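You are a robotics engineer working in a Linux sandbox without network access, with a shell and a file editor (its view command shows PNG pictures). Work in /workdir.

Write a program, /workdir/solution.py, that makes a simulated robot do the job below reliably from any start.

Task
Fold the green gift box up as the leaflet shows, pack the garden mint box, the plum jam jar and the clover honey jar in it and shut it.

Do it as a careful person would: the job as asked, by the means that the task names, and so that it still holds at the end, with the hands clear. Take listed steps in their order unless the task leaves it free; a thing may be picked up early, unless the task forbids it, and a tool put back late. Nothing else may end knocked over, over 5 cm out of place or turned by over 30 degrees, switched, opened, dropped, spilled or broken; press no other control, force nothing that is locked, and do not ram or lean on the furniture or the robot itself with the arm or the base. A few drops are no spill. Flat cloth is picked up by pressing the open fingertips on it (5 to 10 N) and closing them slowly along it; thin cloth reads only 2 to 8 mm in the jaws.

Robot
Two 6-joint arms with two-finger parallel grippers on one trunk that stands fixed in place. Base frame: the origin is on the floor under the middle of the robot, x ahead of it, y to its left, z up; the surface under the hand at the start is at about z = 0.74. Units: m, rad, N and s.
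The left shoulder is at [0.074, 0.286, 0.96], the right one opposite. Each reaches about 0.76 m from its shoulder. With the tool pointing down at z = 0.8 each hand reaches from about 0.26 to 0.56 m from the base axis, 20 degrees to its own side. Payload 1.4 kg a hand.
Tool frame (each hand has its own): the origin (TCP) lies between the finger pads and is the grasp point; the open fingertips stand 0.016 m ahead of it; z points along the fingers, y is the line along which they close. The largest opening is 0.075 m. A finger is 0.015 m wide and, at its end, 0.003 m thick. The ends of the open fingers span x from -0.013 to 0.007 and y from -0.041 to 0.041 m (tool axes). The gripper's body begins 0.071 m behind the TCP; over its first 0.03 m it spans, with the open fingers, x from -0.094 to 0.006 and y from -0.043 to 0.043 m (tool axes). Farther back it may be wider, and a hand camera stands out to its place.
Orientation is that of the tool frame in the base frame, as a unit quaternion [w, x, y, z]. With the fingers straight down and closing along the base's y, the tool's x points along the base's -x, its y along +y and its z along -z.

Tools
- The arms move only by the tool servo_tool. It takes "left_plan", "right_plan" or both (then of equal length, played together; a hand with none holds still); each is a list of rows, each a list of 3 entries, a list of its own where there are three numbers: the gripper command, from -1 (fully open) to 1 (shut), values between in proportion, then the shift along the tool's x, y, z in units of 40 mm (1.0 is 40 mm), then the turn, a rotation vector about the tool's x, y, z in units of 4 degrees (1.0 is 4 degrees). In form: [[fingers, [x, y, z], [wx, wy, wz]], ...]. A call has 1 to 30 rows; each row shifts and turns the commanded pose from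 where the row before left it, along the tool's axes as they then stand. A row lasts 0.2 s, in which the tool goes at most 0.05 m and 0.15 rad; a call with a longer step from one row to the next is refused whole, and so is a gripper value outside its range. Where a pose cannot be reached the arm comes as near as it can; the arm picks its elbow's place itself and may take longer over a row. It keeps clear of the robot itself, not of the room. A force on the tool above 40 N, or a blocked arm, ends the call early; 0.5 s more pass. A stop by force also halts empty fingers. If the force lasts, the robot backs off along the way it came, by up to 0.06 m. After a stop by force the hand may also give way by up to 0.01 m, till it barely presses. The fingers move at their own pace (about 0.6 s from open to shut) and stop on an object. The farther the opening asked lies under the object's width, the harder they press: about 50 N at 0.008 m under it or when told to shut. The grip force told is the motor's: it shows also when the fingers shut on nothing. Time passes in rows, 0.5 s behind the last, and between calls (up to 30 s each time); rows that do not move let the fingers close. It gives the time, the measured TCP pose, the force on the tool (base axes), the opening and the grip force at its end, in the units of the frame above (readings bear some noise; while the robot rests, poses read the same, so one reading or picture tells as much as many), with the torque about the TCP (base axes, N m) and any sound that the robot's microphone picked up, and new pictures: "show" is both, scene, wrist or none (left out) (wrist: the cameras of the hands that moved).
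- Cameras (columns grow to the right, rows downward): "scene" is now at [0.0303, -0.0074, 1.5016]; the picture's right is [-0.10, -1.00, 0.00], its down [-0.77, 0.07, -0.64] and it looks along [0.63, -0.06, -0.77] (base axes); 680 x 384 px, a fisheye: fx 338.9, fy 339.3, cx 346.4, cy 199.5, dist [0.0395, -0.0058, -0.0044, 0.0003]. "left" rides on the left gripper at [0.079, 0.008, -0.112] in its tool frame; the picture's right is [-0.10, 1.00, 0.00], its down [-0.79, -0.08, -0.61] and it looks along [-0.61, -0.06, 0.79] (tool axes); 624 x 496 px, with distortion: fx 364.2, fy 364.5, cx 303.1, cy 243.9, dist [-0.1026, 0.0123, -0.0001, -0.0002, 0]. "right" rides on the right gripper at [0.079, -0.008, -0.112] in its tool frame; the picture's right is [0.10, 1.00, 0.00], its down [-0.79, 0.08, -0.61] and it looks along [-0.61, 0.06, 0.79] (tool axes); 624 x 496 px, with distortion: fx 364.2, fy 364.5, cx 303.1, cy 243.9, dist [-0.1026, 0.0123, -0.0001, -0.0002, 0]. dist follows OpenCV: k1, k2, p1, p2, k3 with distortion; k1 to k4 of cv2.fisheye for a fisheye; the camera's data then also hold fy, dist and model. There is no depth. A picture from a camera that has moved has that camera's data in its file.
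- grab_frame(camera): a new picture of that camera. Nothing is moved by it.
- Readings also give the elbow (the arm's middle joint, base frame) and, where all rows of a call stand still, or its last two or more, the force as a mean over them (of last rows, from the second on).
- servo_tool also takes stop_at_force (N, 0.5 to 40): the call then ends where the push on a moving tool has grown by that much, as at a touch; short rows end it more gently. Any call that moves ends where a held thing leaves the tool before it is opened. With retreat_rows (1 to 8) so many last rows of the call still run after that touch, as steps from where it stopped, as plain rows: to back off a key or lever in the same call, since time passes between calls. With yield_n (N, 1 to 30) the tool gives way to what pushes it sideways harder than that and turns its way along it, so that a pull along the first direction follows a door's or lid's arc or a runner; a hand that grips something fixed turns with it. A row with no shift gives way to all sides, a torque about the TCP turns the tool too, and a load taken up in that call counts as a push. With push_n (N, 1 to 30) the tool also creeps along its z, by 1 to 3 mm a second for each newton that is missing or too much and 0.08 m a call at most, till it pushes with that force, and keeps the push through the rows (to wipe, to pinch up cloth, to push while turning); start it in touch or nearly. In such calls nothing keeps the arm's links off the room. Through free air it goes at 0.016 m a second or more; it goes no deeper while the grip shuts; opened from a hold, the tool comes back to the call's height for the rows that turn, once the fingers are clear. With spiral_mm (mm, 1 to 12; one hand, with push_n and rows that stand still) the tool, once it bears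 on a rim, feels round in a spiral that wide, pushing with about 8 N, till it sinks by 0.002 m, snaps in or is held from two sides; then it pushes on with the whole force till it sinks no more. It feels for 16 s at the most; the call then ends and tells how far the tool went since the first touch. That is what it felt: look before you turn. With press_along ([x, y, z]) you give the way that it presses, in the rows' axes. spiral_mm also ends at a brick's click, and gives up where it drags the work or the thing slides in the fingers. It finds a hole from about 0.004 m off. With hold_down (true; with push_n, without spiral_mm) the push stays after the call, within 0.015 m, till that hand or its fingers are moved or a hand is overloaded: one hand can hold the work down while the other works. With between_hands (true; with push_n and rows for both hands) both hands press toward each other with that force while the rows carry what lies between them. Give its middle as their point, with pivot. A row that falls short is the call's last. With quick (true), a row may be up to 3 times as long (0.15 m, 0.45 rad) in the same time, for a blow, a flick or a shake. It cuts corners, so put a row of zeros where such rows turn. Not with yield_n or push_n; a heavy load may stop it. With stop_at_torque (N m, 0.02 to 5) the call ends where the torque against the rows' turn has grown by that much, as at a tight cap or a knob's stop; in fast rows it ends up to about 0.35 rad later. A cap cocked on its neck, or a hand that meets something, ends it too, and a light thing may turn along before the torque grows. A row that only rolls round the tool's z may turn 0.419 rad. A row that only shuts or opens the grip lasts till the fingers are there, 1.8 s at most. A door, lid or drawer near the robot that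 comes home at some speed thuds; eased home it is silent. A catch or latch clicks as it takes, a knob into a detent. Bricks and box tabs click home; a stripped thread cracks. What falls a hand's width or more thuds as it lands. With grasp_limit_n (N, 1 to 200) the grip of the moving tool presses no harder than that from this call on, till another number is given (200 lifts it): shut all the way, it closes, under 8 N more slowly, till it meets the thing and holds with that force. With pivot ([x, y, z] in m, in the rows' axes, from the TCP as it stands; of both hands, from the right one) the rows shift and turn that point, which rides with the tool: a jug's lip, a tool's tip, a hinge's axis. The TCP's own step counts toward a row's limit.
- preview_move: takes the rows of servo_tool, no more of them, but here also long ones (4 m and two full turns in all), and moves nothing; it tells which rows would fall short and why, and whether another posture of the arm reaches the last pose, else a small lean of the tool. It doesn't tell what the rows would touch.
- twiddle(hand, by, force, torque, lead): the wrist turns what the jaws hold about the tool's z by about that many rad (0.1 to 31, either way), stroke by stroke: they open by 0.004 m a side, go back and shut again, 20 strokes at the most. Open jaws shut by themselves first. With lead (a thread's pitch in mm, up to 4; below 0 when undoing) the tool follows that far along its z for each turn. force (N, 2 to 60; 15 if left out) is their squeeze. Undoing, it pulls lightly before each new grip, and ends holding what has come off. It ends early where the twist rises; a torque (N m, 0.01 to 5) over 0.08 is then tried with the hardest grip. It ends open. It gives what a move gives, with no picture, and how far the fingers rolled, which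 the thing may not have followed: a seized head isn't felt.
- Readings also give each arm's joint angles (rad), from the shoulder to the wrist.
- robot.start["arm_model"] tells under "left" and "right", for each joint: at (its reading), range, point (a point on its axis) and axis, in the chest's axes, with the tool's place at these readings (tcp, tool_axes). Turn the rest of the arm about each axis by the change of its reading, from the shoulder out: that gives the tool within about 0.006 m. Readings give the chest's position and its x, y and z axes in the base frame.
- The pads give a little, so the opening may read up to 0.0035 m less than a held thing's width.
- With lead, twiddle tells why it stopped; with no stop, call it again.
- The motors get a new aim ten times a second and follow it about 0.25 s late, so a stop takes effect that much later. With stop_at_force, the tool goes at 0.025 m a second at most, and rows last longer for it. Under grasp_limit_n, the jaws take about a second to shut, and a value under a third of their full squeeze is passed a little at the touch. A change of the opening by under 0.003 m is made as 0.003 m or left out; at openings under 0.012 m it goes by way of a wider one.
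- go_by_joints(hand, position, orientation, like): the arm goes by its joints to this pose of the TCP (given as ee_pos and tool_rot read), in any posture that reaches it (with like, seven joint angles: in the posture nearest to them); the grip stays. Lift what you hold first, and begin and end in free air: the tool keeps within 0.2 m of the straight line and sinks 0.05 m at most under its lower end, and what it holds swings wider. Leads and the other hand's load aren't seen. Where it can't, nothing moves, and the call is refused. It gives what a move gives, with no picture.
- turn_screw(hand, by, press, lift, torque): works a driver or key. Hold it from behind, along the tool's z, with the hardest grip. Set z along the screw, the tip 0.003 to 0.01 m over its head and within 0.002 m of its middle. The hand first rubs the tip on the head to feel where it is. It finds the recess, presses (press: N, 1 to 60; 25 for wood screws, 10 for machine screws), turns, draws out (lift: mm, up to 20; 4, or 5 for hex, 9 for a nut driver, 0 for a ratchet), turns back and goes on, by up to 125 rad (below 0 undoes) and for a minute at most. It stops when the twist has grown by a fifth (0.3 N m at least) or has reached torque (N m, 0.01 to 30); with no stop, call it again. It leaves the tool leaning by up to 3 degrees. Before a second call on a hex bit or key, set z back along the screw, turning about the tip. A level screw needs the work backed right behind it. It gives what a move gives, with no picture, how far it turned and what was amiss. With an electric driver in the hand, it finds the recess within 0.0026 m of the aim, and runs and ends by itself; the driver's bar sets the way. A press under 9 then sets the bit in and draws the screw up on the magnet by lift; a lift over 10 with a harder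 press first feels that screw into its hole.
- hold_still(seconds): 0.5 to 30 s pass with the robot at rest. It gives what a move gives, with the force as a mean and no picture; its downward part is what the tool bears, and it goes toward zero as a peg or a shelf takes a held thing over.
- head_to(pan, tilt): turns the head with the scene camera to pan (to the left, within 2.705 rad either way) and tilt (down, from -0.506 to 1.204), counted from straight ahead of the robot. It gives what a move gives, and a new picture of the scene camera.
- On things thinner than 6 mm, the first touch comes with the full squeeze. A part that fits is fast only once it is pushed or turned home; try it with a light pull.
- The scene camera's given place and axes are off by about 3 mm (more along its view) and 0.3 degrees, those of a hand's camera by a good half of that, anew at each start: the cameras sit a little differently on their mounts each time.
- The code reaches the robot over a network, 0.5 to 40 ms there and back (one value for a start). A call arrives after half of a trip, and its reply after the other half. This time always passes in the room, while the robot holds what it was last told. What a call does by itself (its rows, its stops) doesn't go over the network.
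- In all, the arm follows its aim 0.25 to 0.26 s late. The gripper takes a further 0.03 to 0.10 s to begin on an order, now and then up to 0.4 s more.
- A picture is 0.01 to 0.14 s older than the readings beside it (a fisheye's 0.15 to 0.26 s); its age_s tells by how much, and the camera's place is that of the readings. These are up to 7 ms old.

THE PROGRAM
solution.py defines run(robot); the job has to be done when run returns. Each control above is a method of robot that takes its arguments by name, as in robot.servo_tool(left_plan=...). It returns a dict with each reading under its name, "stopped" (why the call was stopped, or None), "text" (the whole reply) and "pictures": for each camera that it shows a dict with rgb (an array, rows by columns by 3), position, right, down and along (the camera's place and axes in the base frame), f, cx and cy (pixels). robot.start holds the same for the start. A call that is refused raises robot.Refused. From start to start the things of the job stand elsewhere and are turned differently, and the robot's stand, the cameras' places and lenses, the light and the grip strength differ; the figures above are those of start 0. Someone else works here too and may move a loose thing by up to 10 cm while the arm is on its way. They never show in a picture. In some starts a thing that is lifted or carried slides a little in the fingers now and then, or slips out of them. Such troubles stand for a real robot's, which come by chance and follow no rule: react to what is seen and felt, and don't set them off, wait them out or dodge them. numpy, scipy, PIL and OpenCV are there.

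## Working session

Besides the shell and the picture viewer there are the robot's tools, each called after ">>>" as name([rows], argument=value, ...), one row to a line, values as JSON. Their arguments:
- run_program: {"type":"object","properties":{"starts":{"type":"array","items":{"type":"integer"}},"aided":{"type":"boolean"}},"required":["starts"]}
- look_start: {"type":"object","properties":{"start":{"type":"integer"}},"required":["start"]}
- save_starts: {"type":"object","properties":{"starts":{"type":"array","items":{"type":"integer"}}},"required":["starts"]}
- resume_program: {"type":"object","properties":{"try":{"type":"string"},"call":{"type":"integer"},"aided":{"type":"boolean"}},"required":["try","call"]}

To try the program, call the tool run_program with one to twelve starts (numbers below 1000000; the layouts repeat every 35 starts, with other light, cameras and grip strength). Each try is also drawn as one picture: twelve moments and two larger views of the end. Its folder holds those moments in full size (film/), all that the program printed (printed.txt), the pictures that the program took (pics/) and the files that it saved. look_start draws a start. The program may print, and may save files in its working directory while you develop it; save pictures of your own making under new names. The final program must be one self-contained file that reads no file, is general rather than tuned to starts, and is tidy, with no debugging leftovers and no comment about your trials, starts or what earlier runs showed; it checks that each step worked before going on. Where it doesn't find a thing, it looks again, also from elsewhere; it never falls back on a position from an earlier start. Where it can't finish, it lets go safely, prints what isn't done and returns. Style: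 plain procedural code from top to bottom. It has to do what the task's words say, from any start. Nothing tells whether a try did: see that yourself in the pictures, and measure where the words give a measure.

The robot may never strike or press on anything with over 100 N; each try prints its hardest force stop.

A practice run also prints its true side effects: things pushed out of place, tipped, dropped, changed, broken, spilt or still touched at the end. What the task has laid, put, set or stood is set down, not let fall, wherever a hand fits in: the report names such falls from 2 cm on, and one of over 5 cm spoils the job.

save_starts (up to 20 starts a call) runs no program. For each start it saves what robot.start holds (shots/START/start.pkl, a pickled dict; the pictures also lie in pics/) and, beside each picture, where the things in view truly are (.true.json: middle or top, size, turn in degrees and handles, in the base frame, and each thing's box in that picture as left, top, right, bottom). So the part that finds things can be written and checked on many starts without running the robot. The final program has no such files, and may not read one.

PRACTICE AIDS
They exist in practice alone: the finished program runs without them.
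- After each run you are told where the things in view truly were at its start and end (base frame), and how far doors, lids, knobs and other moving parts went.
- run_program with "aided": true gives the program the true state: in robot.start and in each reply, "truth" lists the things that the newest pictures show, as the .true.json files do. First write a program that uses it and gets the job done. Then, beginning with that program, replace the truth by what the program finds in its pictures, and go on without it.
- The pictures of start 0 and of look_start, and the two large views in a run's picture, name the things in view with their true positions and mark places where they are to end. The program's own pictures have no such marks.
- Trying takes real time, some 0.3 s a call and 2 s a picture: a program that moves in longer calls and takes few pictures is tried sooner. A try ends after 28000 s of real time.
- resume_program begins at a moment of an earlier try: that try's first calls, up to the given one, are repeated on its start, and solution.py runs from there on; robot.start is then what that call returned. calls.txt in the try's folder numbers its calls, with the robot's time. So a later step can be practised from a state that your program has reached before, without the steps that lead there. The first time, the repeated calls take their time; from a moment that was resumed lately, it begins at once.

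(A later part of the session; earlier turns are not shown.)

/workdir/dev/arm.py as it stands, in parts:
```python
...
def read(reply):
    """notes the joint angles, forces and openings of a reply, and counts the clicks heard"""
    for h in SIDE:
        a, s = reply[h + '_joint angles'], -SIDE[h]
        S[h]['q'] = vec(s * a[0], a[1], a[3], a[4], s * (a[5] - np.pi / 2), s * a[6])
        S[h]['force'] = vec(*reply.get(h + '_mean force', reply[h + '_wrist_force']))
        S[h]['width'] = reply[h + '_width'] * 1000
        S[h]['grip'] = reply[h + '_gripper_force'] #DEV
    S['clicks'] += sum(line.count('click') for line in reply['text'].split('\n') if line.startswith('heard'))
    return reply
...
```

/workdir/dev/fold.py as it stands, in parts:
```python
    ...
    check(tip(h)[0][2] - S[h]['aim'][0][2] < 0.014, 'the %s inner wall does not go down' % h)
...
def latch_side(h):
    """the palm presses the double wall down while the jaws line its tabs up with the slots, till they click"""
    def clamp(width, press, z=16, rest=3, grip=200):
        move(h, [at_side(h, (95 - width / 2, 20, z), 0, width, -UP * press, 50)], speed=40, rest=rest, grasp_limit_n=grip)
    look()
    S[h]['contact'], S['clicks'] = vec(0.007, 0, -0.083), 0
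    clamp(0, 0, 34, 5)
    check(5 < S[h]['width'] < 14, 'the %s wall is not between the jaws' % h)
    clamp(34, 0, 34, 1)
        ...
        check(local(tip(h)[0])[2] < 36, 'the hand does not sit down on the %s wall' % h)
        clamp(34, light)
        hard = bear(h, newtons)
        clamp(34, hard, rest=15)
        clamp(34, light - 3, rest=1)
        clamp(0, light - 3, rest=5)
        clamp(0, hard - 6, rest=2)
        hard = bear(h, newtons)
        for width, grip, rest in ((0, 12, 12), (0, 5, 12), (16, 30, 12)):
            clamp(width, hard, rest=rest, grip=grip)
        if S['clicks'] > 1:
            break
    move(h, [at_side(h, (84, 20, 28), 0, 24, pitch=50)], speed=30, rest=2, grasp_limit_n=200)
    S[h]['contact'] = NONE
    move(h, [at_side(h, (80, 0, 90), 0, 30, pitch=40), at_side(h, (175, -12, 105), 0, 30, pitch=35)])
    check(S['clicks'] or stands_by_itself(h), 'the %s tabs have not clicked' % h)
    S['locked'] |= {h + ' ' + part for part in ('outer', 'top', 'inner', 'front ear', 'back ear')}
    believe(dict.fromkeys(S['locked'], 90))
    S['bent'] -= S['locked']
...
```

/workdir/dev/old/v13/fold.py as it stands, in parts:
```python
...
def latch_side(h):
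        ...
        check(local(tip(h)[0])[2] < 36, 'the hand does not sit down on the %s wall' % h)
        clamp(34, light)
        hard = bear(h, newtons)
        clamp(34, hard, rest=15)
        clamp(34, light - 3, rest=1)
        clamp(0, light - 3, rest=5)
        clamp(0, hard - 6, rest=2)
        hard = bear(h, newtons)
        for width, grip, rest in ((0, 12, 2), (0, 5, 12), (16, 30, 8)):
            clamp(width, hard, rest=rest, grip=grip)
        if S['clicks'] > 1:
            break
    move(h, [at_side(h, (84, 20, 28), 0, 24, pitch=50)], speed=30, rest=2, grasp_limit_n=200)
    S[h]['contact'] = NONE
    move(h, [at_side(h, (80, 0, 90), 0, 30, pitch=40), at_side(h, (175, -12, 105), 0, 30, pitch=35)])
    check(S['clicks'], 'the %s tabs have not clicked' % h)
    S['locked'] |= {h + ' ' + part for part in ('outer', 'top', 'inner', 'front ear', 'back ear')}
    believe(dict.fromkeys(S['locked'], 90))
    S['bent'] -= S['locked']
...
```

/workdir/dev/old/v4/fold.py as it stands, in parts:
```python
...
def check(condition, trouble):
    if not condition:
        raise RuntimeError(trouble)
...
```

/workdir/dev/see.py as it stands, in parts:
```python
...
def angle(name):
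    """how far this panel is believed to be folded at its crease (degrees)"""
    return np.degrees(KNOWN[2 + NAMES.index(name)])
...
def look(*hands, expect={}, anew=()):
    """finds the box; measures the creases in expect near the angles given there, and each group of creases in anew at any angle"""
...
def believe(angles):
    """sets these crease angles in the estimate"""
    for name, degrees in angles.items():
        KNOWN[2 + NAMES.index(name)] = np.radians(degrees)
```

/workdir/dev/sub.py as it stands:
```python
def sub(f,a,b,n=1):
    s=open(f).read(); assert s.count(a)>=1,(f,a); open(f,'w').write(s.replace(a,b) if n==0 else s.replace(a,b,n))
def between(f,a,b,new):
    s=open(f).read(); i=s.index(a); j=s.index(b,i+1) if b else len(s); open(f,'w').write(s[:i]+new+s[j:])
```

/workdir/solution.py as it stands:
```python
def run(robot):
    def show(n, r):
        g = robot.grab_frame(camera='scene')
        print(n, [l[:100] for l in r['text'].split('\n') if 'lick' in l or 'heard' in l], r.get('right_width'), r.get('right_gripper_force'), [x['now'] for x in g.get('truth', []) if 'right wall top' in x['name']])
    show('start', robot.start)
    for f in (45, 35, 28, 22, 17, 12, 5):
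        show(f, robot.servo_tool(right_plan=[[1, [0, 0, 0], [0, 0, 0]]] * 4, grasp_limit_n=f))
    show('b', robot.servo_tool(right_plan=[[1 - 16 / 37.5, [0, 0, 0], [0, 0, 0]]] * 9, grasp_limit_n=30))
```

>>> resume_program(try="104_start110", call=633, aided=true)

```text
start 110: the program ran to its end; ended at 773 s after 17 calls; force stops 0; side effects: gift box lid is still touched; gift box left dust is still touched; gift box right side is still touched; gift box right roll is still touched; picture: runs/108_start110/film.png
truly, at the start (base frame, m): green gift box middle [0.359, 0.138, 0.741], turned -82.0 degrees; garden mint box middle [0.359, -0.195, 0.758], turned 62.0 degrees; green gift box inside top [0.363, 0.138, 0.743], turned -82.0 degrees; plum jam jar middle [0.505, -0.274, 0.764], turned 62.0 degrees; clover honey jar middle [0.432, -0.234, 0.764], turned 62.0 degrees; green gift box front wall middle [0.27, 0.125, 0.741], turned to 0.0 degrees (shut 90.0, open 0.0); preserves tray middle [0.43, -0.233, 0.745], turned 62.0 degrees; green gift box right front ear middle [0.288, 0.005, 0.741], turned to -0.0 degrees (shut 90.0, open 0.0); green gift box left front ear middle [0.253, 0.245, 0.741], turned to -0.0 degrees (shut 90.0, open 0.0); green gift box right outer wall middle [0.378, 0.009, 0.741], turned to -0.0 degrees (shut 90.0, open 0.0); green gift box back wall middle [0.449, 0.151, 0.741], turned to -0.0 degrees (shut 90.0, open 0.0); green gift box left outer wall middle [0.34, 0.266, 0.741], turned to -0.0 degrees (shut 90.0, open 0.0); green gift box right inner wall middle [0.388, -0.06, 0.741], turned to 0.0 degrees (shut 90.0, open 0.0); green gift box right wall top middle [0.383, -0.026, 0.741], turned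 to 0.0 degrees (shut 90.0, open 0.0); green gift box left wall top middle [0.335, 0.301, 0.741], turned to 0.0 degrees (shut 90.0, open 0.0); green gift box right back ear middle [0.465, 0.03, 0.741], turned to 0.0 degrees (shut 90.0, open 0.0)
truly, at the end (base frame, m): green gift box middle [0.349, 0.163, 0.741], turned -67.0 degrees; garden mint box middle [0.361, -0.229, 0.758], turned 62.0 degrees; green gift box inside top [0.352, 0.164, 0.743], turned -67.0 degrees; plum jam jar middle [0.507, -0.308, 0.764], turned 62.0 degrees; clover honey jar middle [0.434, -0.268, 0.764], turned 61.0 degrees; green gift box right back ear middle [0.415, 0.087, 0.771], turned to 89.6 degrees (shut 90.0, open 0.0); green gift box left lid wing middle [0.35, 0.283, 0.862], turned to -2.4 degrees (shut 90.0, open 0.0); green gift box right inner wall middle [0.384, 0.078, 0.773], turned to 90.3 degrees (shut 90.0, open 0.0); green gift box right outer wall middle [0.387, 0.072, 0.773], turned to 89.8 degrees (shut 90.0, open 0.0); green gift box right wall top middle [0.385, 0.075, 0.805], turned to 89.9 degrees (shut 90.0, open 0.0); green gift box right front ear middle [0.354, 0.062, 0.773], turned to 89.5 degrees (shut 90.0, open 0.0); green gift box lid middle [0.391, 0.18, 0.861], turned to 10.1 degrees (shut 90.0, open 0.0); green gift box right lid wing middle [0.434, 0.079, 0.862], turned to -1.5 degrees (shut 90.0, open 0.0); green gift box back wall middle [0.402, 0.185, 0.773], turned to 91.2 degrees (shut 90.0, open 0.0); green gift box left back ear middle [0.341, 0.264, 0.771], turned to 87.5 degrees (shut 90.0, open 0.0); green gift box tuck flap middle [0.377, 0.174, 0.945], turned to -1.4 degrees (shut 90.0, open 0.0)
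truly, parts that move: green gift box front wall turns from 90 (shut) to 0 (open) degrees: 0 at the start, 0 to 147 on the way, 86.6 at the end; green gift box right front ear turns from 90 (shut) to 0 (open) degrees: -0 at the start, -27.9 to 154.9 on the way, 89.5 at the end; green gift box left front ear turns from 90 (shut) to 0 (open) degrees: -0 at the start, -27.9 to 154.5 on the way, 82.3 at the end; green gift box right outer wall turns from 90 (shut) to 0 (open) degrees: -0 at the start, -0.1 to 90.5 on the way, 89.8 at the end; green gift box back wall turns from 90 (shut) to 0 (open) degrees: -0 at the start, -0.2 to 91.2 on the way, 91.2 at the end; green gift box left outer wall turns from 90 (shut) to 0 (open) degrees: -0 at the start, -0.1 to 0.7 on the way, 0.2 at the end; green gift box right inner wall turns from 90 (shut) to 0 (open) degrees: 0 at the start, 0 to 140.6 on the way, 90.3 at the end; green gift box right wall top turns from 90 (shut) to 0 (open) degrees: 0 at the start, -0.8 to 89.9 on the way, 89.9 at the end
start [] 0.0087 54.0 [70.0]
45 [] 0.0087 54.0 [70.1]
35 [] 0.0087 32.6 [70.6]
28 [] 0.0087 28.0 [71.1]
22 [] 0.009 21.8 [71.8]
17 [] 0.009 16.7 [73.3]
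12 ['heard: click, click'] 0.0093 11.5 [80.2]
5 [] 0.0093 5.7 [80.5]
b [] 0.0162 0.4 [89.9]
```

>>> resume_program(try="105_start110", call=630, aided=true)

```text
start 110: the program ran to its end; ended at 774 s after 17 calls; force stops 0; side effects: gift box lid is still touched; gift box left dust is still touched; gift box right side is still touched; gift box right roll is still touched; picture: runs/109_start110/film.png
truly, at the start (base frame, m): green gift box middle [0.359, 0.138, 0.741], turned -82.0 degrees; garden mint box middle [0.359, -0.195, 0.758], turned 62.0 degrees; green gift box inside top [0.363, 0.138, 0.743], turned -82.0 degrees; plum jam jar middle [0.505, -0.274, 0.764], turned 62.0 degrees; clover honey jar middle [0.432, -0.234, 0.764], turned 62.0 degrees; green gift box front wall middle [0.27, 0.125, 0.741], turned to 0.0 degrees (shut 90.0, open 0.0); preserves tray middle [0.43, -0.233, 0.745], turned 62.0 degrees; green gift box right front ear middle [0.288, 0.005, 0.741], turned to -0.0 degrees (shut 90.0, open 0.0); green gift box left front ear middle [0.253, 0.245, 0.741], turned to -0.0 degrees (shut 90.0, open 0.0); green gift box right outer wall middle [0.378, 0.009, 0.741], turned to -0.0 degrees (shut 90.0, open 0.0); green gift box back wall middle [0.449, 0.151, 0.741], turned to -0.0 degrees (shut 90.0, open 0.0); green gift box left outer wall middle [0.34, 0.266, 0.741], turned to -0.0 degrees (shut 90.0, open 0.0); green gift box right inner wall middle [0.388, -0.06, 0.741], turned to 0.0 degrees (shut 90.0, open 0.0); green gift box right wall top middle [0.383, -0.026, 0.741], turned to 0.0 degrees (shut 90.0, open 0.0); green gift box left wall top middle [0.335, 0.301, 0.741], turned to 0.0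 degrees (shut 90.0, open 0.0); green gift box right back ear middle [0.465, 0.03, 0.741], turned to 0.0 degrees (shut 90.0, open 0.0)
truly, at the end (base frame, m): green gift box middle [0.353, 0.158, 0.741], turned -67.0 degrees; garden mint box middle [0.361, -0.229, 0.758], turned 62.0 degrees; green gift box inside top [0.357, 0.159, 0.743], turned -67.0 degrees; plum jam jar middle [0.508, -0.307, 0.764], turned 62.0 degrees; clover honey jar middle [0.435, -0.268, 0.764], turned 62.0 degrees; green gift box right back ear middle [0.42, 0.083, 0.771], turned to 89.6 degrees (shut 90.0, open 0.0); green gift box right inner wall middle [0.389, 0.074, 0.773], turned to 90.2 degrees (shut 90.0, open 0.0); green gift box right outer wall middle [0.392, 0.067, 0.773], turned to 89.9 degrees (shut 90.0, open 0.0); green gift box left lid wing middle [0.353, 0.278, 0.862], turned to -4.6 degrees (shut 90.0, open 0.0); green gift box right wall top middle [0.39, 0.071, 0.805], turned to 90.0 degrees (shut 90.0, open 0.0); green gift box right front ear middle [0.359, 0.057, 0.773], turned to 89.6 degrees (shut 90.0, open 0.0); green gift box lid middle [0.395, 0.176, 0.861], turned to 11.1 degrees (shut 90.0, open 0.0); green gift box right lid wing middle [0.439, 0.074, 0.861], turned to -1.5 degrees (shut 90.0, open 0.0); green gift box back wall middle [0.407, 0.181, 0.773], turned to 91.2 degrees (shut 90.0, open 0.0); green gift box left back ear middle [0.345, 0.259, 0.771], turned to 86.6 degrees (shut 90.0, open 0.0); green gift box tuck flap middle [0.379, 0.169, 0.944], turned to -1.4 degrees (shut 90.0, open 0.0)
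truly, parts that move: green gift box front wall turns from 90 (shut) to 0 (open) degrees: 0 at the start, 0 to 147.4 on the way, 86.1 at the end; green gift box right front ear turns from 90 (shut) to 0 (open) degrees: -0 at the start, -28.7 to 155.5 on the way, 89.6 at the end; green gift box left front ear turns from 90 (shut) to 0 (open) degrees: -0 at the start, -28.7 to 154.7 on the way, 82.9 at the end; green gift box right outer wall turns from 90 (shut) to 0 (open) degrees: -0 at the start, -0 to 90.5 on the way, 89.9 at the end; green gift box back wall turns from 90 (shut) to 0 (open) degrees: -0 at the start, -0.2 to 91.2 on the way, 91.2 at the end; green gift box left outer wall turns from 90 (shut) to 0 (open) degrees: -0 at the start, -0.1 to 0.7 on the way, 0.2 at the end; green gift box right inner wall turns from 90 (shut) to 0 (open) degrees: 0 at the start, 0 to 140.7 on the way, 90.2 at the end; green gift box right wall top turns from 90 (shut) to 0 (open) degrees: 0 at the start, -1 to 90.2 on the way, 90 at the end
start [] 0.0087 54.0 [70.7]
45 [] 0.0087 54.2 [71.0]
35 [] 0.0087 33.3 [71.5]
28 [] 0.009 27.0 [72.1]
22 [] 0.009 22.4 [73.2]
17 ['heard: click, click'] 0.009 16.7 [80.1]
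12 [] 0.0093 10.9 [80.4]
5 [] 0.0093 6.6 [82.6]
b [] 0.0165 0.2 [90.0]
```

```bash
cd /workdir/dev && grep -c stands_by_itself fold.py; python3 - <<'E'
from sub import *
if 'stands_by_itself' not in open('fold.py').read():
    sub('fold.py','def latch_side(h):','''def stands_by_itself(h):
    """whether the side wall has stood upright, unheld, after this pressing and the one before; a click can go unheard"""
    believe({h + ' top': 90, h + ' inner': 90})
    look(h, anew=[[h + ' outer']])
    believe({h + ' top': 0})
    before, S[h]['stood'] = S[h].get('stood'), angle(h + ' outer') > 85
    return before and S[h]['stood']
def latch_side(h):''')
    sub('fold.py','((0, 12, 2), (0, 5, 12), (16, 30, 8))','((0, 12, 12), (0, 5, 12), (16, 30, 12))')
    sub('fold.py',"check(S['clicks'], 'the %s tabs","check(S['clicks'] or stands_by_itself(h), 'the %s tabs")
E
./mk pack fears 105_start110 && sed -i "s/line.startswith('heard')/line.startswith('deaf')/" ../solution.py
```

```text
0
resume 105_start110 531
```

>>> resume_program(try="105_start110", call=531, aided=true)

```text
start 110: the program ran to its end; ended at 1396 s after 676 calls; force stops 0; side effects: none; picture: runs/110_start110/film.png
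truly, at the start (base frame, m): green gift box middle [0.359, 0.138, 0.741], turned -82.0 degrees; garden mint box middle [0.359, -0.195, 0.758], turned 62.0 degrees; green gift box inside top [0.363, 0.138, 0.743], turned -82.0 degrees; plum jam jar middle [0.505, -0.274, 0.764], turned 62.0 degrees; clover honey jar middle [0.432, -0.234, 0.764], turned 62.0 degrees; green gift box front wall middle [0.27, 0.125, 0.741], turned to 0.0 degrees (shut 90.0, open 0.0); preserves tray middle [0.43, -0.233, 0.745], turned 62.0 degrees; green gift box right front ear middle [0.288, 0.005, 0.741], turned to -0.0 degrees (shut 90.0, open 0.0); green gift box left front ear middle [0.253, 0.245, 0.741], turned to -0.0 degrees (shut 90.0, open 0.0); green gift box right outer wall middle [0.378, 0.009, 0.741], turned to -0.0 degrees (shut 90.0, open 0.0); green gift box back wall middle [0.449, 0.151, 0.741], turned to -0.0 degrees (shut 90.0, open 0.0); green gift box left outer wall middle [0.34, 0.266, 0.741], turned to -0.0 degrees (shut 90.0, open 0.0); green gift box right inner wall middle [0.388, -0.06, 0.741], turned to 0.0 degrees (shut 90.0, open 0.0); green gift box right wall top middle [0.383, -0.026, 0.741], turned to 0.0 degrees (shut 90.0, open 0.0); green gift box left wall top middle [0.335, 0.301, 0.741], turned to 0.0 degrees (shut 90.0, open 0.0); green gift box right back ear middle [0.465, 0.03, 0.741], turned to 0.0 degrees (shut 90.0, open 0.0)
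truly, at the end (base frame, m): green gift box middle [0.395, 0.116, 0.741], turned -82.0 degrees; garden mint box middle [0.405, 0.078, 0.756], turned 9.0 degrees; green gift box inside top [0.399, 0.117, 0.743], turned -82.0 degrees; plum jam jar middle [0.428, 0.138, 0.762], turned 72.0 degrees; clover honey jar middle [0.377, 0.155, 0.762], turned 65.0 degrees; green gift box left lid wing middle [0.441, 0.234, 0.863], turned to -3.2 degrees (shut 90.0, open 0.0); green gift box left wall top middle [0.381, 0.21, 0.804], turned to 90.5 degrees (shut 90.0, open 0.0); green gift box left outer wall middle [0.381, 0.213, 0.773], turned to 89.6 degrees (shut 90.0, open 0.0); green gift box left inner wall middle [0.382, 0.206, 0.773], turned to 88.8 degrees (shut 90.0, open 0.0); green gift box left front ear middle [0.348, 0.205, 0.772], turned to 89.5 degrees (shut 90.0, open 0.0); green gift box lid middle [0.456, 0.125, 0.862], turned to -1.1 degrees (shut 90.0, open 0.0); green gift box tuck flap middle [0.459, 0.125, 0.947], turned to -1.2 degrees (shut 90.0, open 0.0); green gift box back wall middle [0.454, 0.125, 0.773], turned to 89.5 degrees (shut 90.0, open 0.0); green gift box front wall middle [0.336, 0.107, 0.773], turned to 89.5 degrees (shut 90.0, open 0.0); preserves tray middle [0.433, -0.267, 0.745], turned 62.0 degrees; green gift box right wall top middle [0.409, 0.022, 0.804], turned to 91.4 degrees (shut 90.0, open 0.0)
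truly, parts that move: green gift box front wall turns from 90 (shut) to 0 (open) degrees: 0 at the start, 0 to 147.4 on the way, 89.5 at the end; green gift box right front ear turns from 90 (shut) to 0 (open) degrees: -0 at the start, -28.7 to 155.5 on the way, 89.5 at the end; green gift box left front ear turns from 90 (shut) to 0 (open) degrees: -0 at the start, -28.7 to 154.7 on the way, 89.5 at the end; green gift box right outer wall turns from 90 (shut) to 0 (open) degrees: -0 at the start, -0 to 90.4 on the way, 89.6 at the end; green gift box back wall turns from 90 (shut) to 0 (open) degrees: -0 at the start, -0.2 to 91.2 on the way, 89.5 at the end; green gift box left outer wall turns from 90 (shut) to 0 (open) degrees: -0 at the start, -0.1 to 90.5 on the way, 89.6 at the end; green gift box right inner wall turns from 90 (shut) to 0 (open) degrees: 0 at the start, 0 to 140.7 on the way, 88 at the end; green gift box right wall top turns from 90 (shut) to 0 (open) degrees: 0 at the start, -0.6 to 92.6 on the way, 91.4 at the end
```

```bash
cd /workdir/dev && ./fin && d=$(ls -d ../runs/* | tail -1) && echo $d && grep -E "^L.*(stands_by|persist)|Trying|MARK|heard|STOP|Error" $d/out.txt | sed -E 's/  +/ /g' | cut -c1-175
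```

```text
2171 lines
../runs/110_start110
! #101 clamp:1 heard: click, click
L #159 stands_by_itself:3 340 158 -70 err -1 5 0 279/5,31/5 ro 90(90) | F=86 rfe=90 lfe=83 ro=90 B=91 ri=88 rt=91 rbe=90 li=26 lbe=86 lid=9
Trying again, as the right tabs have not clicked
L #172 persist:18 338 158 -71 err -2 5 0 294/5,86/13 ro 90(90) ri 2(88) | F=86 rfe=90 lfe=83 ro=90 B=91 ri=88 rt=91 rbe=90 li=26 lbe=86 lid=9
L #266 stands_by_itself:3 335 154 -69 err -1 5 0 280/6,40/6 ro 91(90) | F=88 rfe=90 lfe=82 ro=90 B=91 ri=88 rt=91 rbe=90 li=26 lbe=86 lid=9
MARK right 274
! #368 clamp:1 heard: click, click
L #422 stands_by_itself:3 406 172 -88 err -0 2 0 183/4,20/9 lo 90(90) | F=89 rfe=90 lfe=90 ro=90 B=89 lo=90 ri=88 rt=92 lt=90 rbe=90 li=89 lbe=90 lw=-3
Trying again, as the left tabs have not clicked
L #438 persist:18 406 172 -88 err -0 2 -0 197/12,67/23 lo 91(90) li 17(89) | F=89 rfe=90 lfe=90 ro=90 B=89 lo=90 ri=88 rt=92 lt=90 rbe=90 li=89 lbe=90 lw=-3
L #532 stands_by_itself:3 407 172 -88 err -1 2 1 183/4,21/8 lo 91(90) | F=90 rfe=90 lfe=90 ro=90 B=90 lo=90 ri=88 rt=93 lt=90 rbe=90 li=89 lbe=90 lw=-3
MARK left 544
MARK pack 676
```

```bash
cd /workdir/dev && mkdir -p old/v14 && cp arm.py vis.py see.py table.py fold.py items.py lid.py main.py dbg.py stages.py fin head.txt old/v14/ && cp ../solution.py old/final_b.py && grep -c "'heard'" ../solution.py
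```

```text
1
```

>>> run_program(starts=[115,116,117,118,119,122,127,131,134,138,139,145])

```text
start 115: the program ran to its end; ended at 1233 s after 1023 calls; force stops 0; side effects: none; picture: runs/111_start115/film.png
truly, at the start (base frame, m): green gift box middle [0.368, 0.242, 0.741], turned -123.0 degrees; garden mint box middle [0.388, -0.236, 0.758], turned 134.0 degrees; green gift box inside top [0.372, 0.239, 0.743], turned -123.0 degrees; plum jam jar middle [0.508, -0.121, 0.764], turned 134.0 degrees; clover honey jar middle [0.448, -0.178, 0.764], turned 134.0 degrees; green gift box right outer wall middle [0.298, 0.132, 0.741], turned to -0.0 degrees (shut 90.0, open 0.0); green gift box right front ear middle [0.228, 0.188, 0.741], turned to -0.0 degrees (shut 90.0, open 0.0); green gift box right wall top middle [0.28, 0.103, 0.741], turned to 0.0 degrees (shut 90.0, open 0.0); green gift box right inner wall middle [0.261, 0.074, 0.741], turned to 0.0 degrees (shut 90.0, open 0.0); green gift box front wall middle [0.292, 0.29, 0.741], turned to 0.0 degrees (shut 90.0, open 0.0); green gift box right back ear middle [0.378, 0.091, 0.741], turned to 0.0 degrees (shut 90.0, open 0.0); green gift box back wall middle [0.445, 0.193, 0.741], turned to -0.0 degrees (shut 90.0, open 0.0); green gift box right lid wing middle [0.461, 0.052, 0.741], turned to 0.0 degrees (shut 90.0, open 0.0); green gift box left front ear middle [0.359, 0.392, 0.741], turned to -0.0 degrees (shut 90.0, open 0.0); green gift box lid middle [0.52, 0.145, 0.741], turned to -0.0 degrees (shut 90.0, open 0.0); green gift box left outer wall middle [0.438, 0.351, 0.741], turned to -0.0 degrees (shut 90.0, open 0.0)
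truly, at the end (base frame, m): green gift box middle [0.415, 0.165, 0.741], turned -87.0 degrees; garden mint box middle [0.424, 0.125, 0.756], turned -176.0 degrees; clover honey jar middle [0.4, 0.203, 0.762], turned 128.0 degrees; green gift box left wall top middle [0.41, 0.26, 0.805], turned to 87.6 degrees (shut 90.0, open 0.0); green gift box left outer wall middle [0.409, 0.263, 0.773], turned to 89.6 degrees (shut 90.0, open 0.0); green gift box left lid wing middle [0.411, 0.248, 0.779], turned to 98.4 degrees (shut 90.0, open 0.0); green gift box lid middle [0.415, 0.165, 0.802], turned to 91.1 degrees (shut 90.0, open 0.0); green gift box front wall middle [0.356, 0.161, 0.773], turned to 89.2 degrees (shut 90.0, open 0.0); green gift box tuck flap middle [0.359, 0.161, 0.772], turned to 88.5 degrees (shut 90.0, open 0.0); preserves tray middle [0.441, -0.178, 0.745], turned 133.0 degrees; green gift box right wall top middle [0.42, 0.07, 0.805], turned to 87.3 degrees (shut 90.0, open 0.0); green gift box right inner wall middle [0.42, 0.073, 0.774], turned to 92.0 degrees (shut 90.0, open 0.0)
truly, parts that move: green gift box right outer wall turns from 90 (shut) to 0 (open) degrees: -0 at the start, -0 to 90.4 on the way, 89.6 at the end; green gift box right front ear turns from 90 (shut) to 0 (open) degrees: -0 at the start, -71.6 to 157.2 on the way, 89.5 at the end; green gift box right wall top turns from 90 (shut) to 0 (open) degrees: 0 at the start, -0.3 to 90.3 on the way, 87.3 at the end; green gift box right inner wall turns from 90 (shut) to 0 (open) degrees: 0 at the start, -0.1 to 139.5 on the way, 92 at the end; green gift box front wall turns from 90 (shut) to 0 (open) degrees: 0 at the start, 0 to 159 on the way, 89.2 at the end;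 green gift box right back ear turns from 90 (shut) to 0 (open) degrees: 0 at the start, 0 to 149 on the way, 89.5 at the end; green gift box back wall turns from 90 (shut) to 0 (open) degrees: -0 at the start, -0.2 to 91.2 on the way, 91.2 at the end; green gift box right lid wing turns from 90 (shut) to 0 (open) degrees: 0 at the start, -4 to 159.5 on the way, 93.8 at the end
The box is folded, packed and shut.

start 116: the program ran to its end; ended at 622 s after 505 calls; force stops 0; side effects: none; picture: runs/111_start116/film.png
truly, at the start (base frame, m): green gift box middle [0.469, 0.144, 0.741], turned -67.0 degrees; garden mint box middle [0.528, -0.181, 0.758], turned 72.0 degrees; green gift box inside top [0.472, 0.146, 0.743], turned -67.0 degrees; plum jam jar middle [0.686, -0.233, 0.764], turned 72.0 degrees; clover honey jar middle [0.607, -0.207, 0.764], turned 72.0 degrees; green gift box front wall middle [0.385, 0.11, 0.741], turned to 0.0 degrees (shut 90.0, open 0.0); green gift box left front ear middle [0.34, 0.222, 0.741], turned to -0.0 degrees (shut 90.0, open 0.0); green gift box right front ear middle [0.433, -0.002, 0.741], turned to -0.0 degrees (shut 90.0, open 0.0); green gift box left outer wall middle [0.419, 0.264, 0.741], turned to -0.0 degrees (shut 90.0, open 0.0); green gift box left wall top middle [0.405, 0.297, 0.741], turned to 0.0 degrees (shut 90.0, open 0.0); green gift box right outer wall middle [0.519, 0.024, 0.741], turned to -0.0 degrees (shut 90.0, open 0.0); green gift box left inner wall middle [0.392, 0.328, 0.741], turned to 0.0 degrees (shut 90.0, open 0.0); green gift box right wall top middle [0.532, -0.008, 0.741], turned to 0.0 degrees (shut 90.0, open 0.0); green gift box right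 inner wall middle [0.545, -0.039, 0.741], turned to 0.0 degrees (shut 90.0, open 0.0); green gift box back wall middle [0.552, 0.179, 0.741], turned to -0.0 degrees (shut 90.0, open 0.0); green gift box left back ear middle [0.504, 0.291, 0.741], turned to 0.0 degrees (shut 90.0, open 0.0)
truly, at the end (base frame, m): green gift box middle [0.355, 0.173, 0.742], turned -81.0 degrees; garden mint box middle [0.53, -0.22, 0.758], turned 72.0 degrees; green gift box inside top [0.359, 0.174, 0.743], turned -81.0 degrees; plum jam jar middle [0.688, -0.27, 0.764], turned 72.0 degrees; clover honey jar middle [0.638, -0.254, 0.764], turned 79.0 degrees; green gift box left front ear middle [0.265, 0.275, 0.773], turned to -38.1 degrees (shut 90.0, open 0.0); green gift box front wall middle [0.3, 0.164, 0.773], turned to 94.4 degrees (shut 90.0, open 0.0); green gift box left outer wall middle [0.334, 0.301, 0.742], turned to 0.0 degrees (shut 90.0, open 0.0); green gift box left inner wall middle [0.324, 0.367, 0.754], turned to 25.0 degrees (shut 90.0, open 0.0); green gift box right inner wall middle [0.387, -0.02, 0.755], turned to 25.1 degrees (shut 90.0, open 0.0); green gift box left back ear middle [0.428, 0.283, 0.768], turned to 85.9 degrees (shut 90.0, open 0.0); green gift box right wall top middle [0.382, 0.011, 0.742], turned to -0.4 degrees (shut 90.0, open 0.0); green gift box right front ear middle [0.302, 0.047, 0.773], turned to -38.1 degrees (shut 90.0, open 0.0); green gift box right outer wall middle [0.377, 0.045, 0.742], turned to 0.1 degrees (shut 90.0, open 0.0); green gift box right back ear middle [0.459, 0.093, 0.768], turned to 86.6 degrees (shut 90.0, open 0.0); green gift box back wall middle [0.445, 0.188, 0.742], turned to -0.0 degrees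 (shut 90.0, open 0.0)
truly, parts that move: green gift box front wall turns from 90 (shut) to 0 (open) degrees: 0 at the start, 0 to 158.5 on the way, 94.4 at the end; green gift box left front ear turns from 90 (shut) to 0 (open) degrees: -0 at the start, -69.9 to -0 on the way, -38.1 at the end; green gift box right front ear turns from 90 (shut) to 0 (open) degrees: -0 at the start, -69.9 to -0 on the way, -38.1 at the end; green gift box left outer wall turns from 90 (shut) to 0 (open) degrees: -0 at the start, -0.1 to 0.3 on the way, 0 at the end; green gift box left wall top turns from 90 (shut) to 0 (open) degrees: 0 at the start, -0.2 to 0.1 on the way, -0.2 at the end; green gift box right outer wall turns from 90 (shut) to 0 (open) degrees: -0 at the start, -0 to 0.2 on the way, 0.1 at the end; green gift box left inner wall turns from 90 (shut) to 0 (open) degrees: 0 at the start, 0 to 55.6 on the way, 25 at the end; green gift box right wall top turns from 90 (shut) to 0 (open) degrees: 0 at the start, -0.4 to 0.5 on the way, -0.4 at the end
Trying again, as the box is not seen as expected
Trying again, as the box is not seen as expected
Stopped, as the box is not seen as expected. Not done: folding the front ears, raising the back wall and locking the right wall, locking the left wall, packing the gifts, folding the wings, shutting the lid, tidying up.

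start 117: the program ran to its end; ended at 1382 s after 1205 calls; force stops 0; side effects: none; picture: runs/111_start117/film.png
truly, at the start (base frame, m): green gift box middle [0.379, 0.175, 0.741], turned -124.0 degrees; garden mint box middle [0.272, -0.17, 0.758], turned 94.0 degrees; green gift box inside top [0.382, 0.172, 0.743], turned -124.0 degrees; plum jam jar middle [0.438, -0.158, 0.764], turned 94.0 degrees; clover honey jar middle [0.355, -0.164, 0.764], turned 94.0 degrees; preserves tray middle [0.353, -0.164, 0.745], turned 94.0 degrees; green gift box front wall middle [0.304, 0.225, 0.741], turned to 0.0 degrees (shut 90.0, open 0.0); green gift box right front ear middle [0.237, 0.124, 0.741], turned to -0.0 degrees (shut 90.0, open 0.0); green gift box right lid wing middle [0.467, -0.018, 0.741], turned to 0.0 degrees (shut 90.0, open 0.0); green gift box right outer wall middle [0.306, 0.067, 0.741], turned to -0.0 degrees (shut 90.0, open 0.0); green gift box right inner wall middle [0.268, 0.009, 0.741], turned to 0.0 degrees (shut 90.0, open 0.0); green gift box right back ear middle [0.385, 0.024, 0.741], turned to 0.0 degrees (shut 90.0, open 0.0); green gift box right wall top middle [0.287, 0.038, 0.741], turned to 0.0 degrees (shut 90.0, open 0.0); green gift box back wall middle [0.454, 0.124, 0.741], turned to -0.0 degrees (shut 90.0, open 0.0); green gift box left front ear middle [0.373, 0.325, 0.741], turned to -0.0 degrees (shut 90.0, open 0.0); green gift box left outer wall middle [0.452, 0.282, 0.741], turned to -0.0 degrees (shut 90.0, open 0.0)
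truly, at the end (base frame, m): green gift box middle [0.42, 0.178, 0.741], turned -85.0 degrees; garden mint box middle [0.43, 0.14, 0.756], turned 3.0 degrees; clover honey jar middle [0.407, 0.22, 0.762], turned 66.0 degrees; green gift box left wall top middle [0.412, 0.273, 0.805], turned to 87.5 degrees (shut 90.0, open 0.0); green gift box left outer wall middle [0.412, 0.276, 0.773], turned to 89.6 degrees (shut 90.0, open 0.0); green gift box left lid wing middle [0.414, 0.262, 0.779], turned to 96.6 degrees (shut 90.0, open 0.0); green gift box lid middle [0.42, 0.178, 0.802], turned to 91.2 degrees (shut 90.0, open 0.0); green gift box front wall middle [0.36, 0.173, 0.773], turned to 89.3 degrees (shut 90.0, open 0.0); green gift box tuck flap middle [0.363, 0.173, 0.772], turned to 88.4 degrees (shut 90.0, open 0.0); preserves tray middle [0.353, -0.164, 0.745], turned 95.0 degrees; green gift box right wall top middle [0.427, 0.083, 0.805], turned to 86.6 degrees (shut 90.0, open 0.0); green gift box right inner wall middle [0.427, 0.087, 0.774], turned to 92.8 degrees (shut 90.0, open 0.0); green gift box right front ear middle [0.394, 0.08, 0.772], turned to 89.5 degrees (shut 90.0, open 0.0); green gift box right outer wall middle [0.427, 0.08, 0.773], turned to 89.6 degrees (shut 90.0, open 0.0)
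truly, parts that move: green gift box front wall turns from 90 (shut) to 0 (open) degrees: 0 at the start, 0 to 159.3 on the way, 89.3 at the end; green gift box right front ear turns from 90 (shut) to 0 (open) degrees: -0 at the start, -72.5 to 158.9 on the way, 89.5 at the end; green gift box right lid wing turns from 90 (shut) to 0 (open) degrees: 0 at the start, -1.4 to 172 on the way, 101 at the end; green gift box right outer wall turns from 90 (shut) to 0 (open) degrees: -0 at the start, -0 to 90.4 on the way, 89.6 at the end; green gift box right inner wall turns from 90 (shut) to 0 (open) degrees: 0 at the start, 0 to 140.4 on the way, 92.8 at the end; green gift box right back ear turns from 90 (shut) to 0 (open) degrees: 0 at the start, 0 to 149.3 on the way, 89.5 at the end; green gift box right wall top turns from 90 (shut) to 0 (open) degrees: 0 at the start, -1 to 91 on the way, 86.6 at the end; green gift box back wall turns from 90 (shut) to 0 (open) degrees: -0 at the start, -0.2 to 91.2 on the way, 91.1 at the end
Trying again, as a place is out of the right arm's reach
The box is folded, packed and shut.

start 118: the program ran to its end; ended at 1224 s after 1008 calls; force stops 0; side effects: none; picture: runs/111_start118/film.png
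truly, at the start (base frame, m): green gift box middle [0.395, 0.108, 0.741], turned -126.0 degrees; garden mint box middle [0.561, -0.23, 0.758], turned -21.0 degrees; green gift box inside top [0.398, 0.105, 0.743], turned -126.0 degrees; plum jam jar middle [0.502, -0.385, 0.764], turned -21.0 degrees; clover honey jar middle [0.532, -0.308, 0.764], turned -21.0 degrees; green gift box right front ear middle [0.252, 0.062, 0.741], turned to -0.0 degrees (shut 90.0, open 0.0); green gift box right outer wall middle [0.319, 0.002, 0.741], turned to -0.0 degrees (shut 90.0, open 0.0); green gift box right wall top middle [0.299, -0.026, 0.741], turned to 0.0 degrees (shut 90.0, open 0.0); green gift box right inner wall middle [0.279, -0.054, 0.741], turned to 0.0 degrees (shut 90.0, open 0.0); green gift box front wall middle [0.322, 0.161, 0.741], turned to 0.0 degrees (shut 90.0, open 0.0); green gift box right back ear middle [0.397, -0.043, 0.741], turned to 0.0 degrees (shut 90.0, open 0.0); green gift box back wall middle [0.469, 0.055, 0.741], turned to -0.0 degrees (shut 90.0, open 0.0); green gift box right lid wing middle [0.477, -0.087, 0.741], turned to 0.0 degrees (shut 90.0, open 0.0); green gift box left front ear middle [0.394, 0.258, 0.741], turned to -0.0 degrees (shut 90.0, open 0.0); green gift box left outer wall middle [0.471, 0.213, 0.741], turned to -0.0 degrees (shut 90.0, open 0.0); green gift box lid middle [0.541, 0.003, 0.741], turned to -0.0 degrees (shut 90.0, open 0.0)
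truly, at the end (base frame, m): green gift box middle [0.416, 0.17, 0.741], turned -89.0 degrees; garden mint box middle [0.418, 0.131, 0.756], turned 0.0 degrees; clover honey jar middle [0.407, 0.21, 0.762], turned -15.0 degrees; green gift box left wall top middle [0.415, 0.266, 0.805], turned to 87.6 degrees (shut 90.0, open 0.0); green gift box left outer wall middle [0.415, 0.269, 0.773], turned to 89.6 degrees (shut 90.0, open 0.0); green gift box left lid wing middle [0.416, 0.257, 0.779], turned to 90.3 degrees (shut 90.0, open 0.0); green gift box left inner wall middle [0.415, 0.262, 0.774], turned to 91.8 degrees (shut 90.0, open 0.0); preserves tray middle [0.531, -0.322, 0.745], turned -19.0 degrees; green gift box lid middle [0.417, 0.17, 0.802], turned to 91.1 degrees (shut 90.0, open 0.0); green gift box front wall middle [0.357, 0.17, 0.773], turned to 89.2 degrees (shut 90.0, open 0.0); green gift box tuck flap middle [0.36, 0.17, 0.772], turned to 88.5 degrees (shut 90.0, open 0.0); green gift box back wall middle [0.475, 0.171, 0.773], turned to 91.2 degrees (shut 90.0, open 0.0); green gift box right wall top middle [0.418, 0.075, 0.805], turned to 86.7 degrees (shut 90.0, open 0.0); green gift box right inner wall middle [0.418, 0.079, 0.774], turned to 92.6 degrees (shut 90.0, open 0.0); green gift box right outer wall middle [0.418, 0.072, 0.773], turned to 89.6 degrees (shut 90.0, open 0.0)
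truly, parts that move: green gift box right front ear turns from 90 (shut) to 0 (open) degrees: -0 at the start, -68 to 156.3 on the way, 89.5 at the end; green gift box right outer wall turns from 90 (shut) to 0 (open) degrees: -0 at the start, -0 to 90.4 on the way, 89.6 at the end; green gift box right wall top turns from 90 (shut) to 0 (open) degrees: 0 at the start, -1.1 to 89.4 on the way, 86.7 at the end; green gift box right inner wall turns from 90 (shut) to 0 (open) degrees: 0 at the start, 0 to 140.4 on the way, 92.6 at the end; green gift box front wall turns from 90 (shut) to 0 (open) degrees: 0 at the start, 0 to 158 on the way, 89.2 at the end; green gift box right back ear turns from 90 (shut) to 0 (open) degrees: 0 at the start, 0 to 149.6 on the way, 89.5 at the end; green gift box back wall turns from 90 (shut) to 0 (open) degrees: -0 at the start, -0.3 to 91.2 on the way, 91.2 at the end; green gift box right lid wing turns from 90 (shut) to 0 (open) degrees: 0 at the start, -3.5 to 162.3 on the way, 94.3 at the end
The box is folded, packed and shut.

start 119: the program ran to its end; ended at 1200 s after 993 calls; force stops 0; side effects: none; picture: runs/111_start119/film.png
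truly, at the start (base frame, m): green gift box middle [0.443, 0.171, 0.741], turned -108.0 degrees; garden mint box middle [0.589, -0.325, 0.758], turned 176.0 degrees; green gift box inside top [0.446, 0.17, 0.743], turned -108.0 degrees; plum jam jar middle [0.6, -0.16, 0.764], turned 176.0 degrees; clover honey jar middle [0.594, -0.243, 0.764], turned 176.0 degrees; green gift box right front ear middle [0.32, 0.084, 0.741], turned to -0.0 degrees (shut 90.0, open 0.0); green gift box front wall middle [0.357, 0.199, 0.741], turned to 0.0 degrees (shut 90.0, open 0.0); green gift box right outer wall middle [0.402, 0.048, 0.741], turned to -0.0 degrees (shut 90.0, open 0.0); green gift box right wall top middle [0.391, 0.015, 0.741], turned to 0.0 degrees (shut 90.0, open 0.0); green gift box right inner wall middle [0.381, -0.018, 0.741], turned to 0.0 degrees (shut 90.0, open 0.0); green gift box left front ear middle [0.395, 0.314, 0.741], turned to -0.0 degrees (shut 90.0, open 0.0); green gift box right back ear middle [0.49, 0.028, 0.741], turned to 0.0 degrees (shut 90.0, open 0.0); green gift box back wall middle [0.529, 0.143, 0.741], turned to -0.0 degrees (shut 90.0, open 0.0); green gift box left outer wall middle [0.483, 0.295, 0.741], turned to -0.0 degrees (shut 90.0, open 0.0); green gift box left wall top middle [0.494, 0.328, 0.741], turned to 0.0 degrees (shut 90.0, open 0.0); green gift box left back ear middle [0.565, 0.259, 0.741], turned to 0.0 degrees (shut 90.0, open 0.0)
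truly, at the end (base frame, m): green gift box middle [0.417, 0.172, 0.741], turned -85.0 degrees; garden mint box middle [0.425, 0.133, 0.756], turned -175.0 degrees; clover honey jar middle [0.403, 0.21, 0.762], turned 176.0 degrees; green gift box left wall top middle [0.408, 0.267, 0.805], turned to 88.0 degrees (shut 90.0, open 0.0); green gift box left outer wall middle [0.408, 0.27, 0.773], turned to 89.6 degrees (shut 90.0, open 0.0); green gift box left inner wall middle [0.409, 0.263, 0.774], turned to 91.3 degrees (shut 90.0, open 0.0); green gift box left lid wing middle [0.41, 0.256, 0.779], turned to 95.8 degrees (shut 90.0, open 0.0); green gift box lid middle [0.417, 0.172, 0.802], turned to 91.1 degrees (shut 90.0, open 0.0); green gift box front wall middle [0.357, 0.167, 0.773], turned to 89.2 degrees (shut 90.0, open 0.0); green gift box tuck flap middle [0.36, 0.167, 0.772], turned to 88.5 degrees (shut 90.0, open 0.0); preserves tray middle [0.594, -0.245, 0.745], turned 176.0 degrees; green gift box right wall top middle [0.425, 0.077, 0.805], turned to 86.9 degrees (shut 90.0, open 0.0); green gift box right inner wall middle [0.425, 0.081, 0.774], turned to 92.4 degrees (shut 90.0, open 0.0)
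truly, parts that move: green gift box right front ear turns from 90 (shut) to 0 (open) degrees: -0 at the start, -72.8 to 156.5 on the way, 89.5 at the end; green gift box front wall turns from 90 (shut) to 0 (open) degrees: 0 at the start, 0 to 159.4 on the way, 89.2 at the end; green gift box right outer wall turns from 90 (shut) to 0 (open) degrees: -0 at the start, -0.1 to 90.4 on the way, 89.6 at the end; green gift box right wall top turns from 90 (shut) to 0 (open) degrees: 0 at the start, -0.7 to 89.4 on the way, 86.9 at the end; green gift box right inner wall turns from 90 (shut) to 0 (open) degrees: 0 at the start, 0 to 140.6 on the way, 92.4 at the end; green gift box left front ear turns from 90 (shut) to 0 (open) degrees: -0 at the start, -72.8 to 154.5 on the way, 89.5 at the end; green gift box right back ear turns from 90 (shut) to 0 (open) degrees: 0 at the start, 0 to 149 on the way, 89.5 at the end; green gift box back wall turns from 90 (shut) to 0 (open) degrees: -0 at the start, -0.1 to 91.2 on the way, 91.2 at the end
The box is folded, packed and shut.

start 122: the program ran to its end; ended at 1283 s after 1014 calls; force stops 0; side effects: none; picture: runs/111_start122/film.png
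truly, at the start (base frame, m): green gift box middle [0.36, 0.221, 0.741], turned -83.0 degrees; garden mint box middle [0.593, -0.155, 0.758], turned -49.0 degrees; green gift box inside top [0.364, 0.221, 0.743], turned -83.0 degrees; plum jam jar middle [0.466, -0.263, 0.764], turned -50.0 degrees; clover honey jar middle [0.529, -0.209, 0.764], turned -49.0 degrees; green gift box right front ear middle [0.286, 0.09, 0.741], turned to -0.0 degrees (shut 90.0, open 0.0); green gift box right outer wall middle [0.375, 0.092, 0.741], turned to -0.0 degrees (shut 90.0, open 0.0); green gift box right wall top middle [0.38, 0.057, 0.741], turned to 0.0 degrees (shut 90.0, open 0.0); green gift box front wall middle [0.27, 0.21, 0.741], turned to 0.0 degrees (shut 90.0, open 0.0); green gift box right inner wall middle [0.384, 0.023, 0.741], turned to 0.0 degrees (shut 90.0, open 0.0); green gift box right back ear middle [0.463, 0.111, 0.741], turned to 0.0 degrees (shut 90.0, open 0.0); green gift box back wall middle [0.45, 0.232, 0.741], turned to -0.0 degrees (shut 90.0, open 0.0); green gift box left front ear middle [0.257, 0.33, 0.741], turned to -0.0 degrees (shut 90.0, open 0.0); green gift box left outer wall middle [0.344, 0.35, 0.741], turned to -0.0 degrees (shut 90.0, open 0.0); green gift box right lid wing middle [0.552, 0.133, 0.741], turned to 0.0 degrees (shut 90.0, open 0.0); green gift box lid middle [0.538, 0.242, 0.741], turned to -0.0 degrees (shut 90.0, open 0.0)
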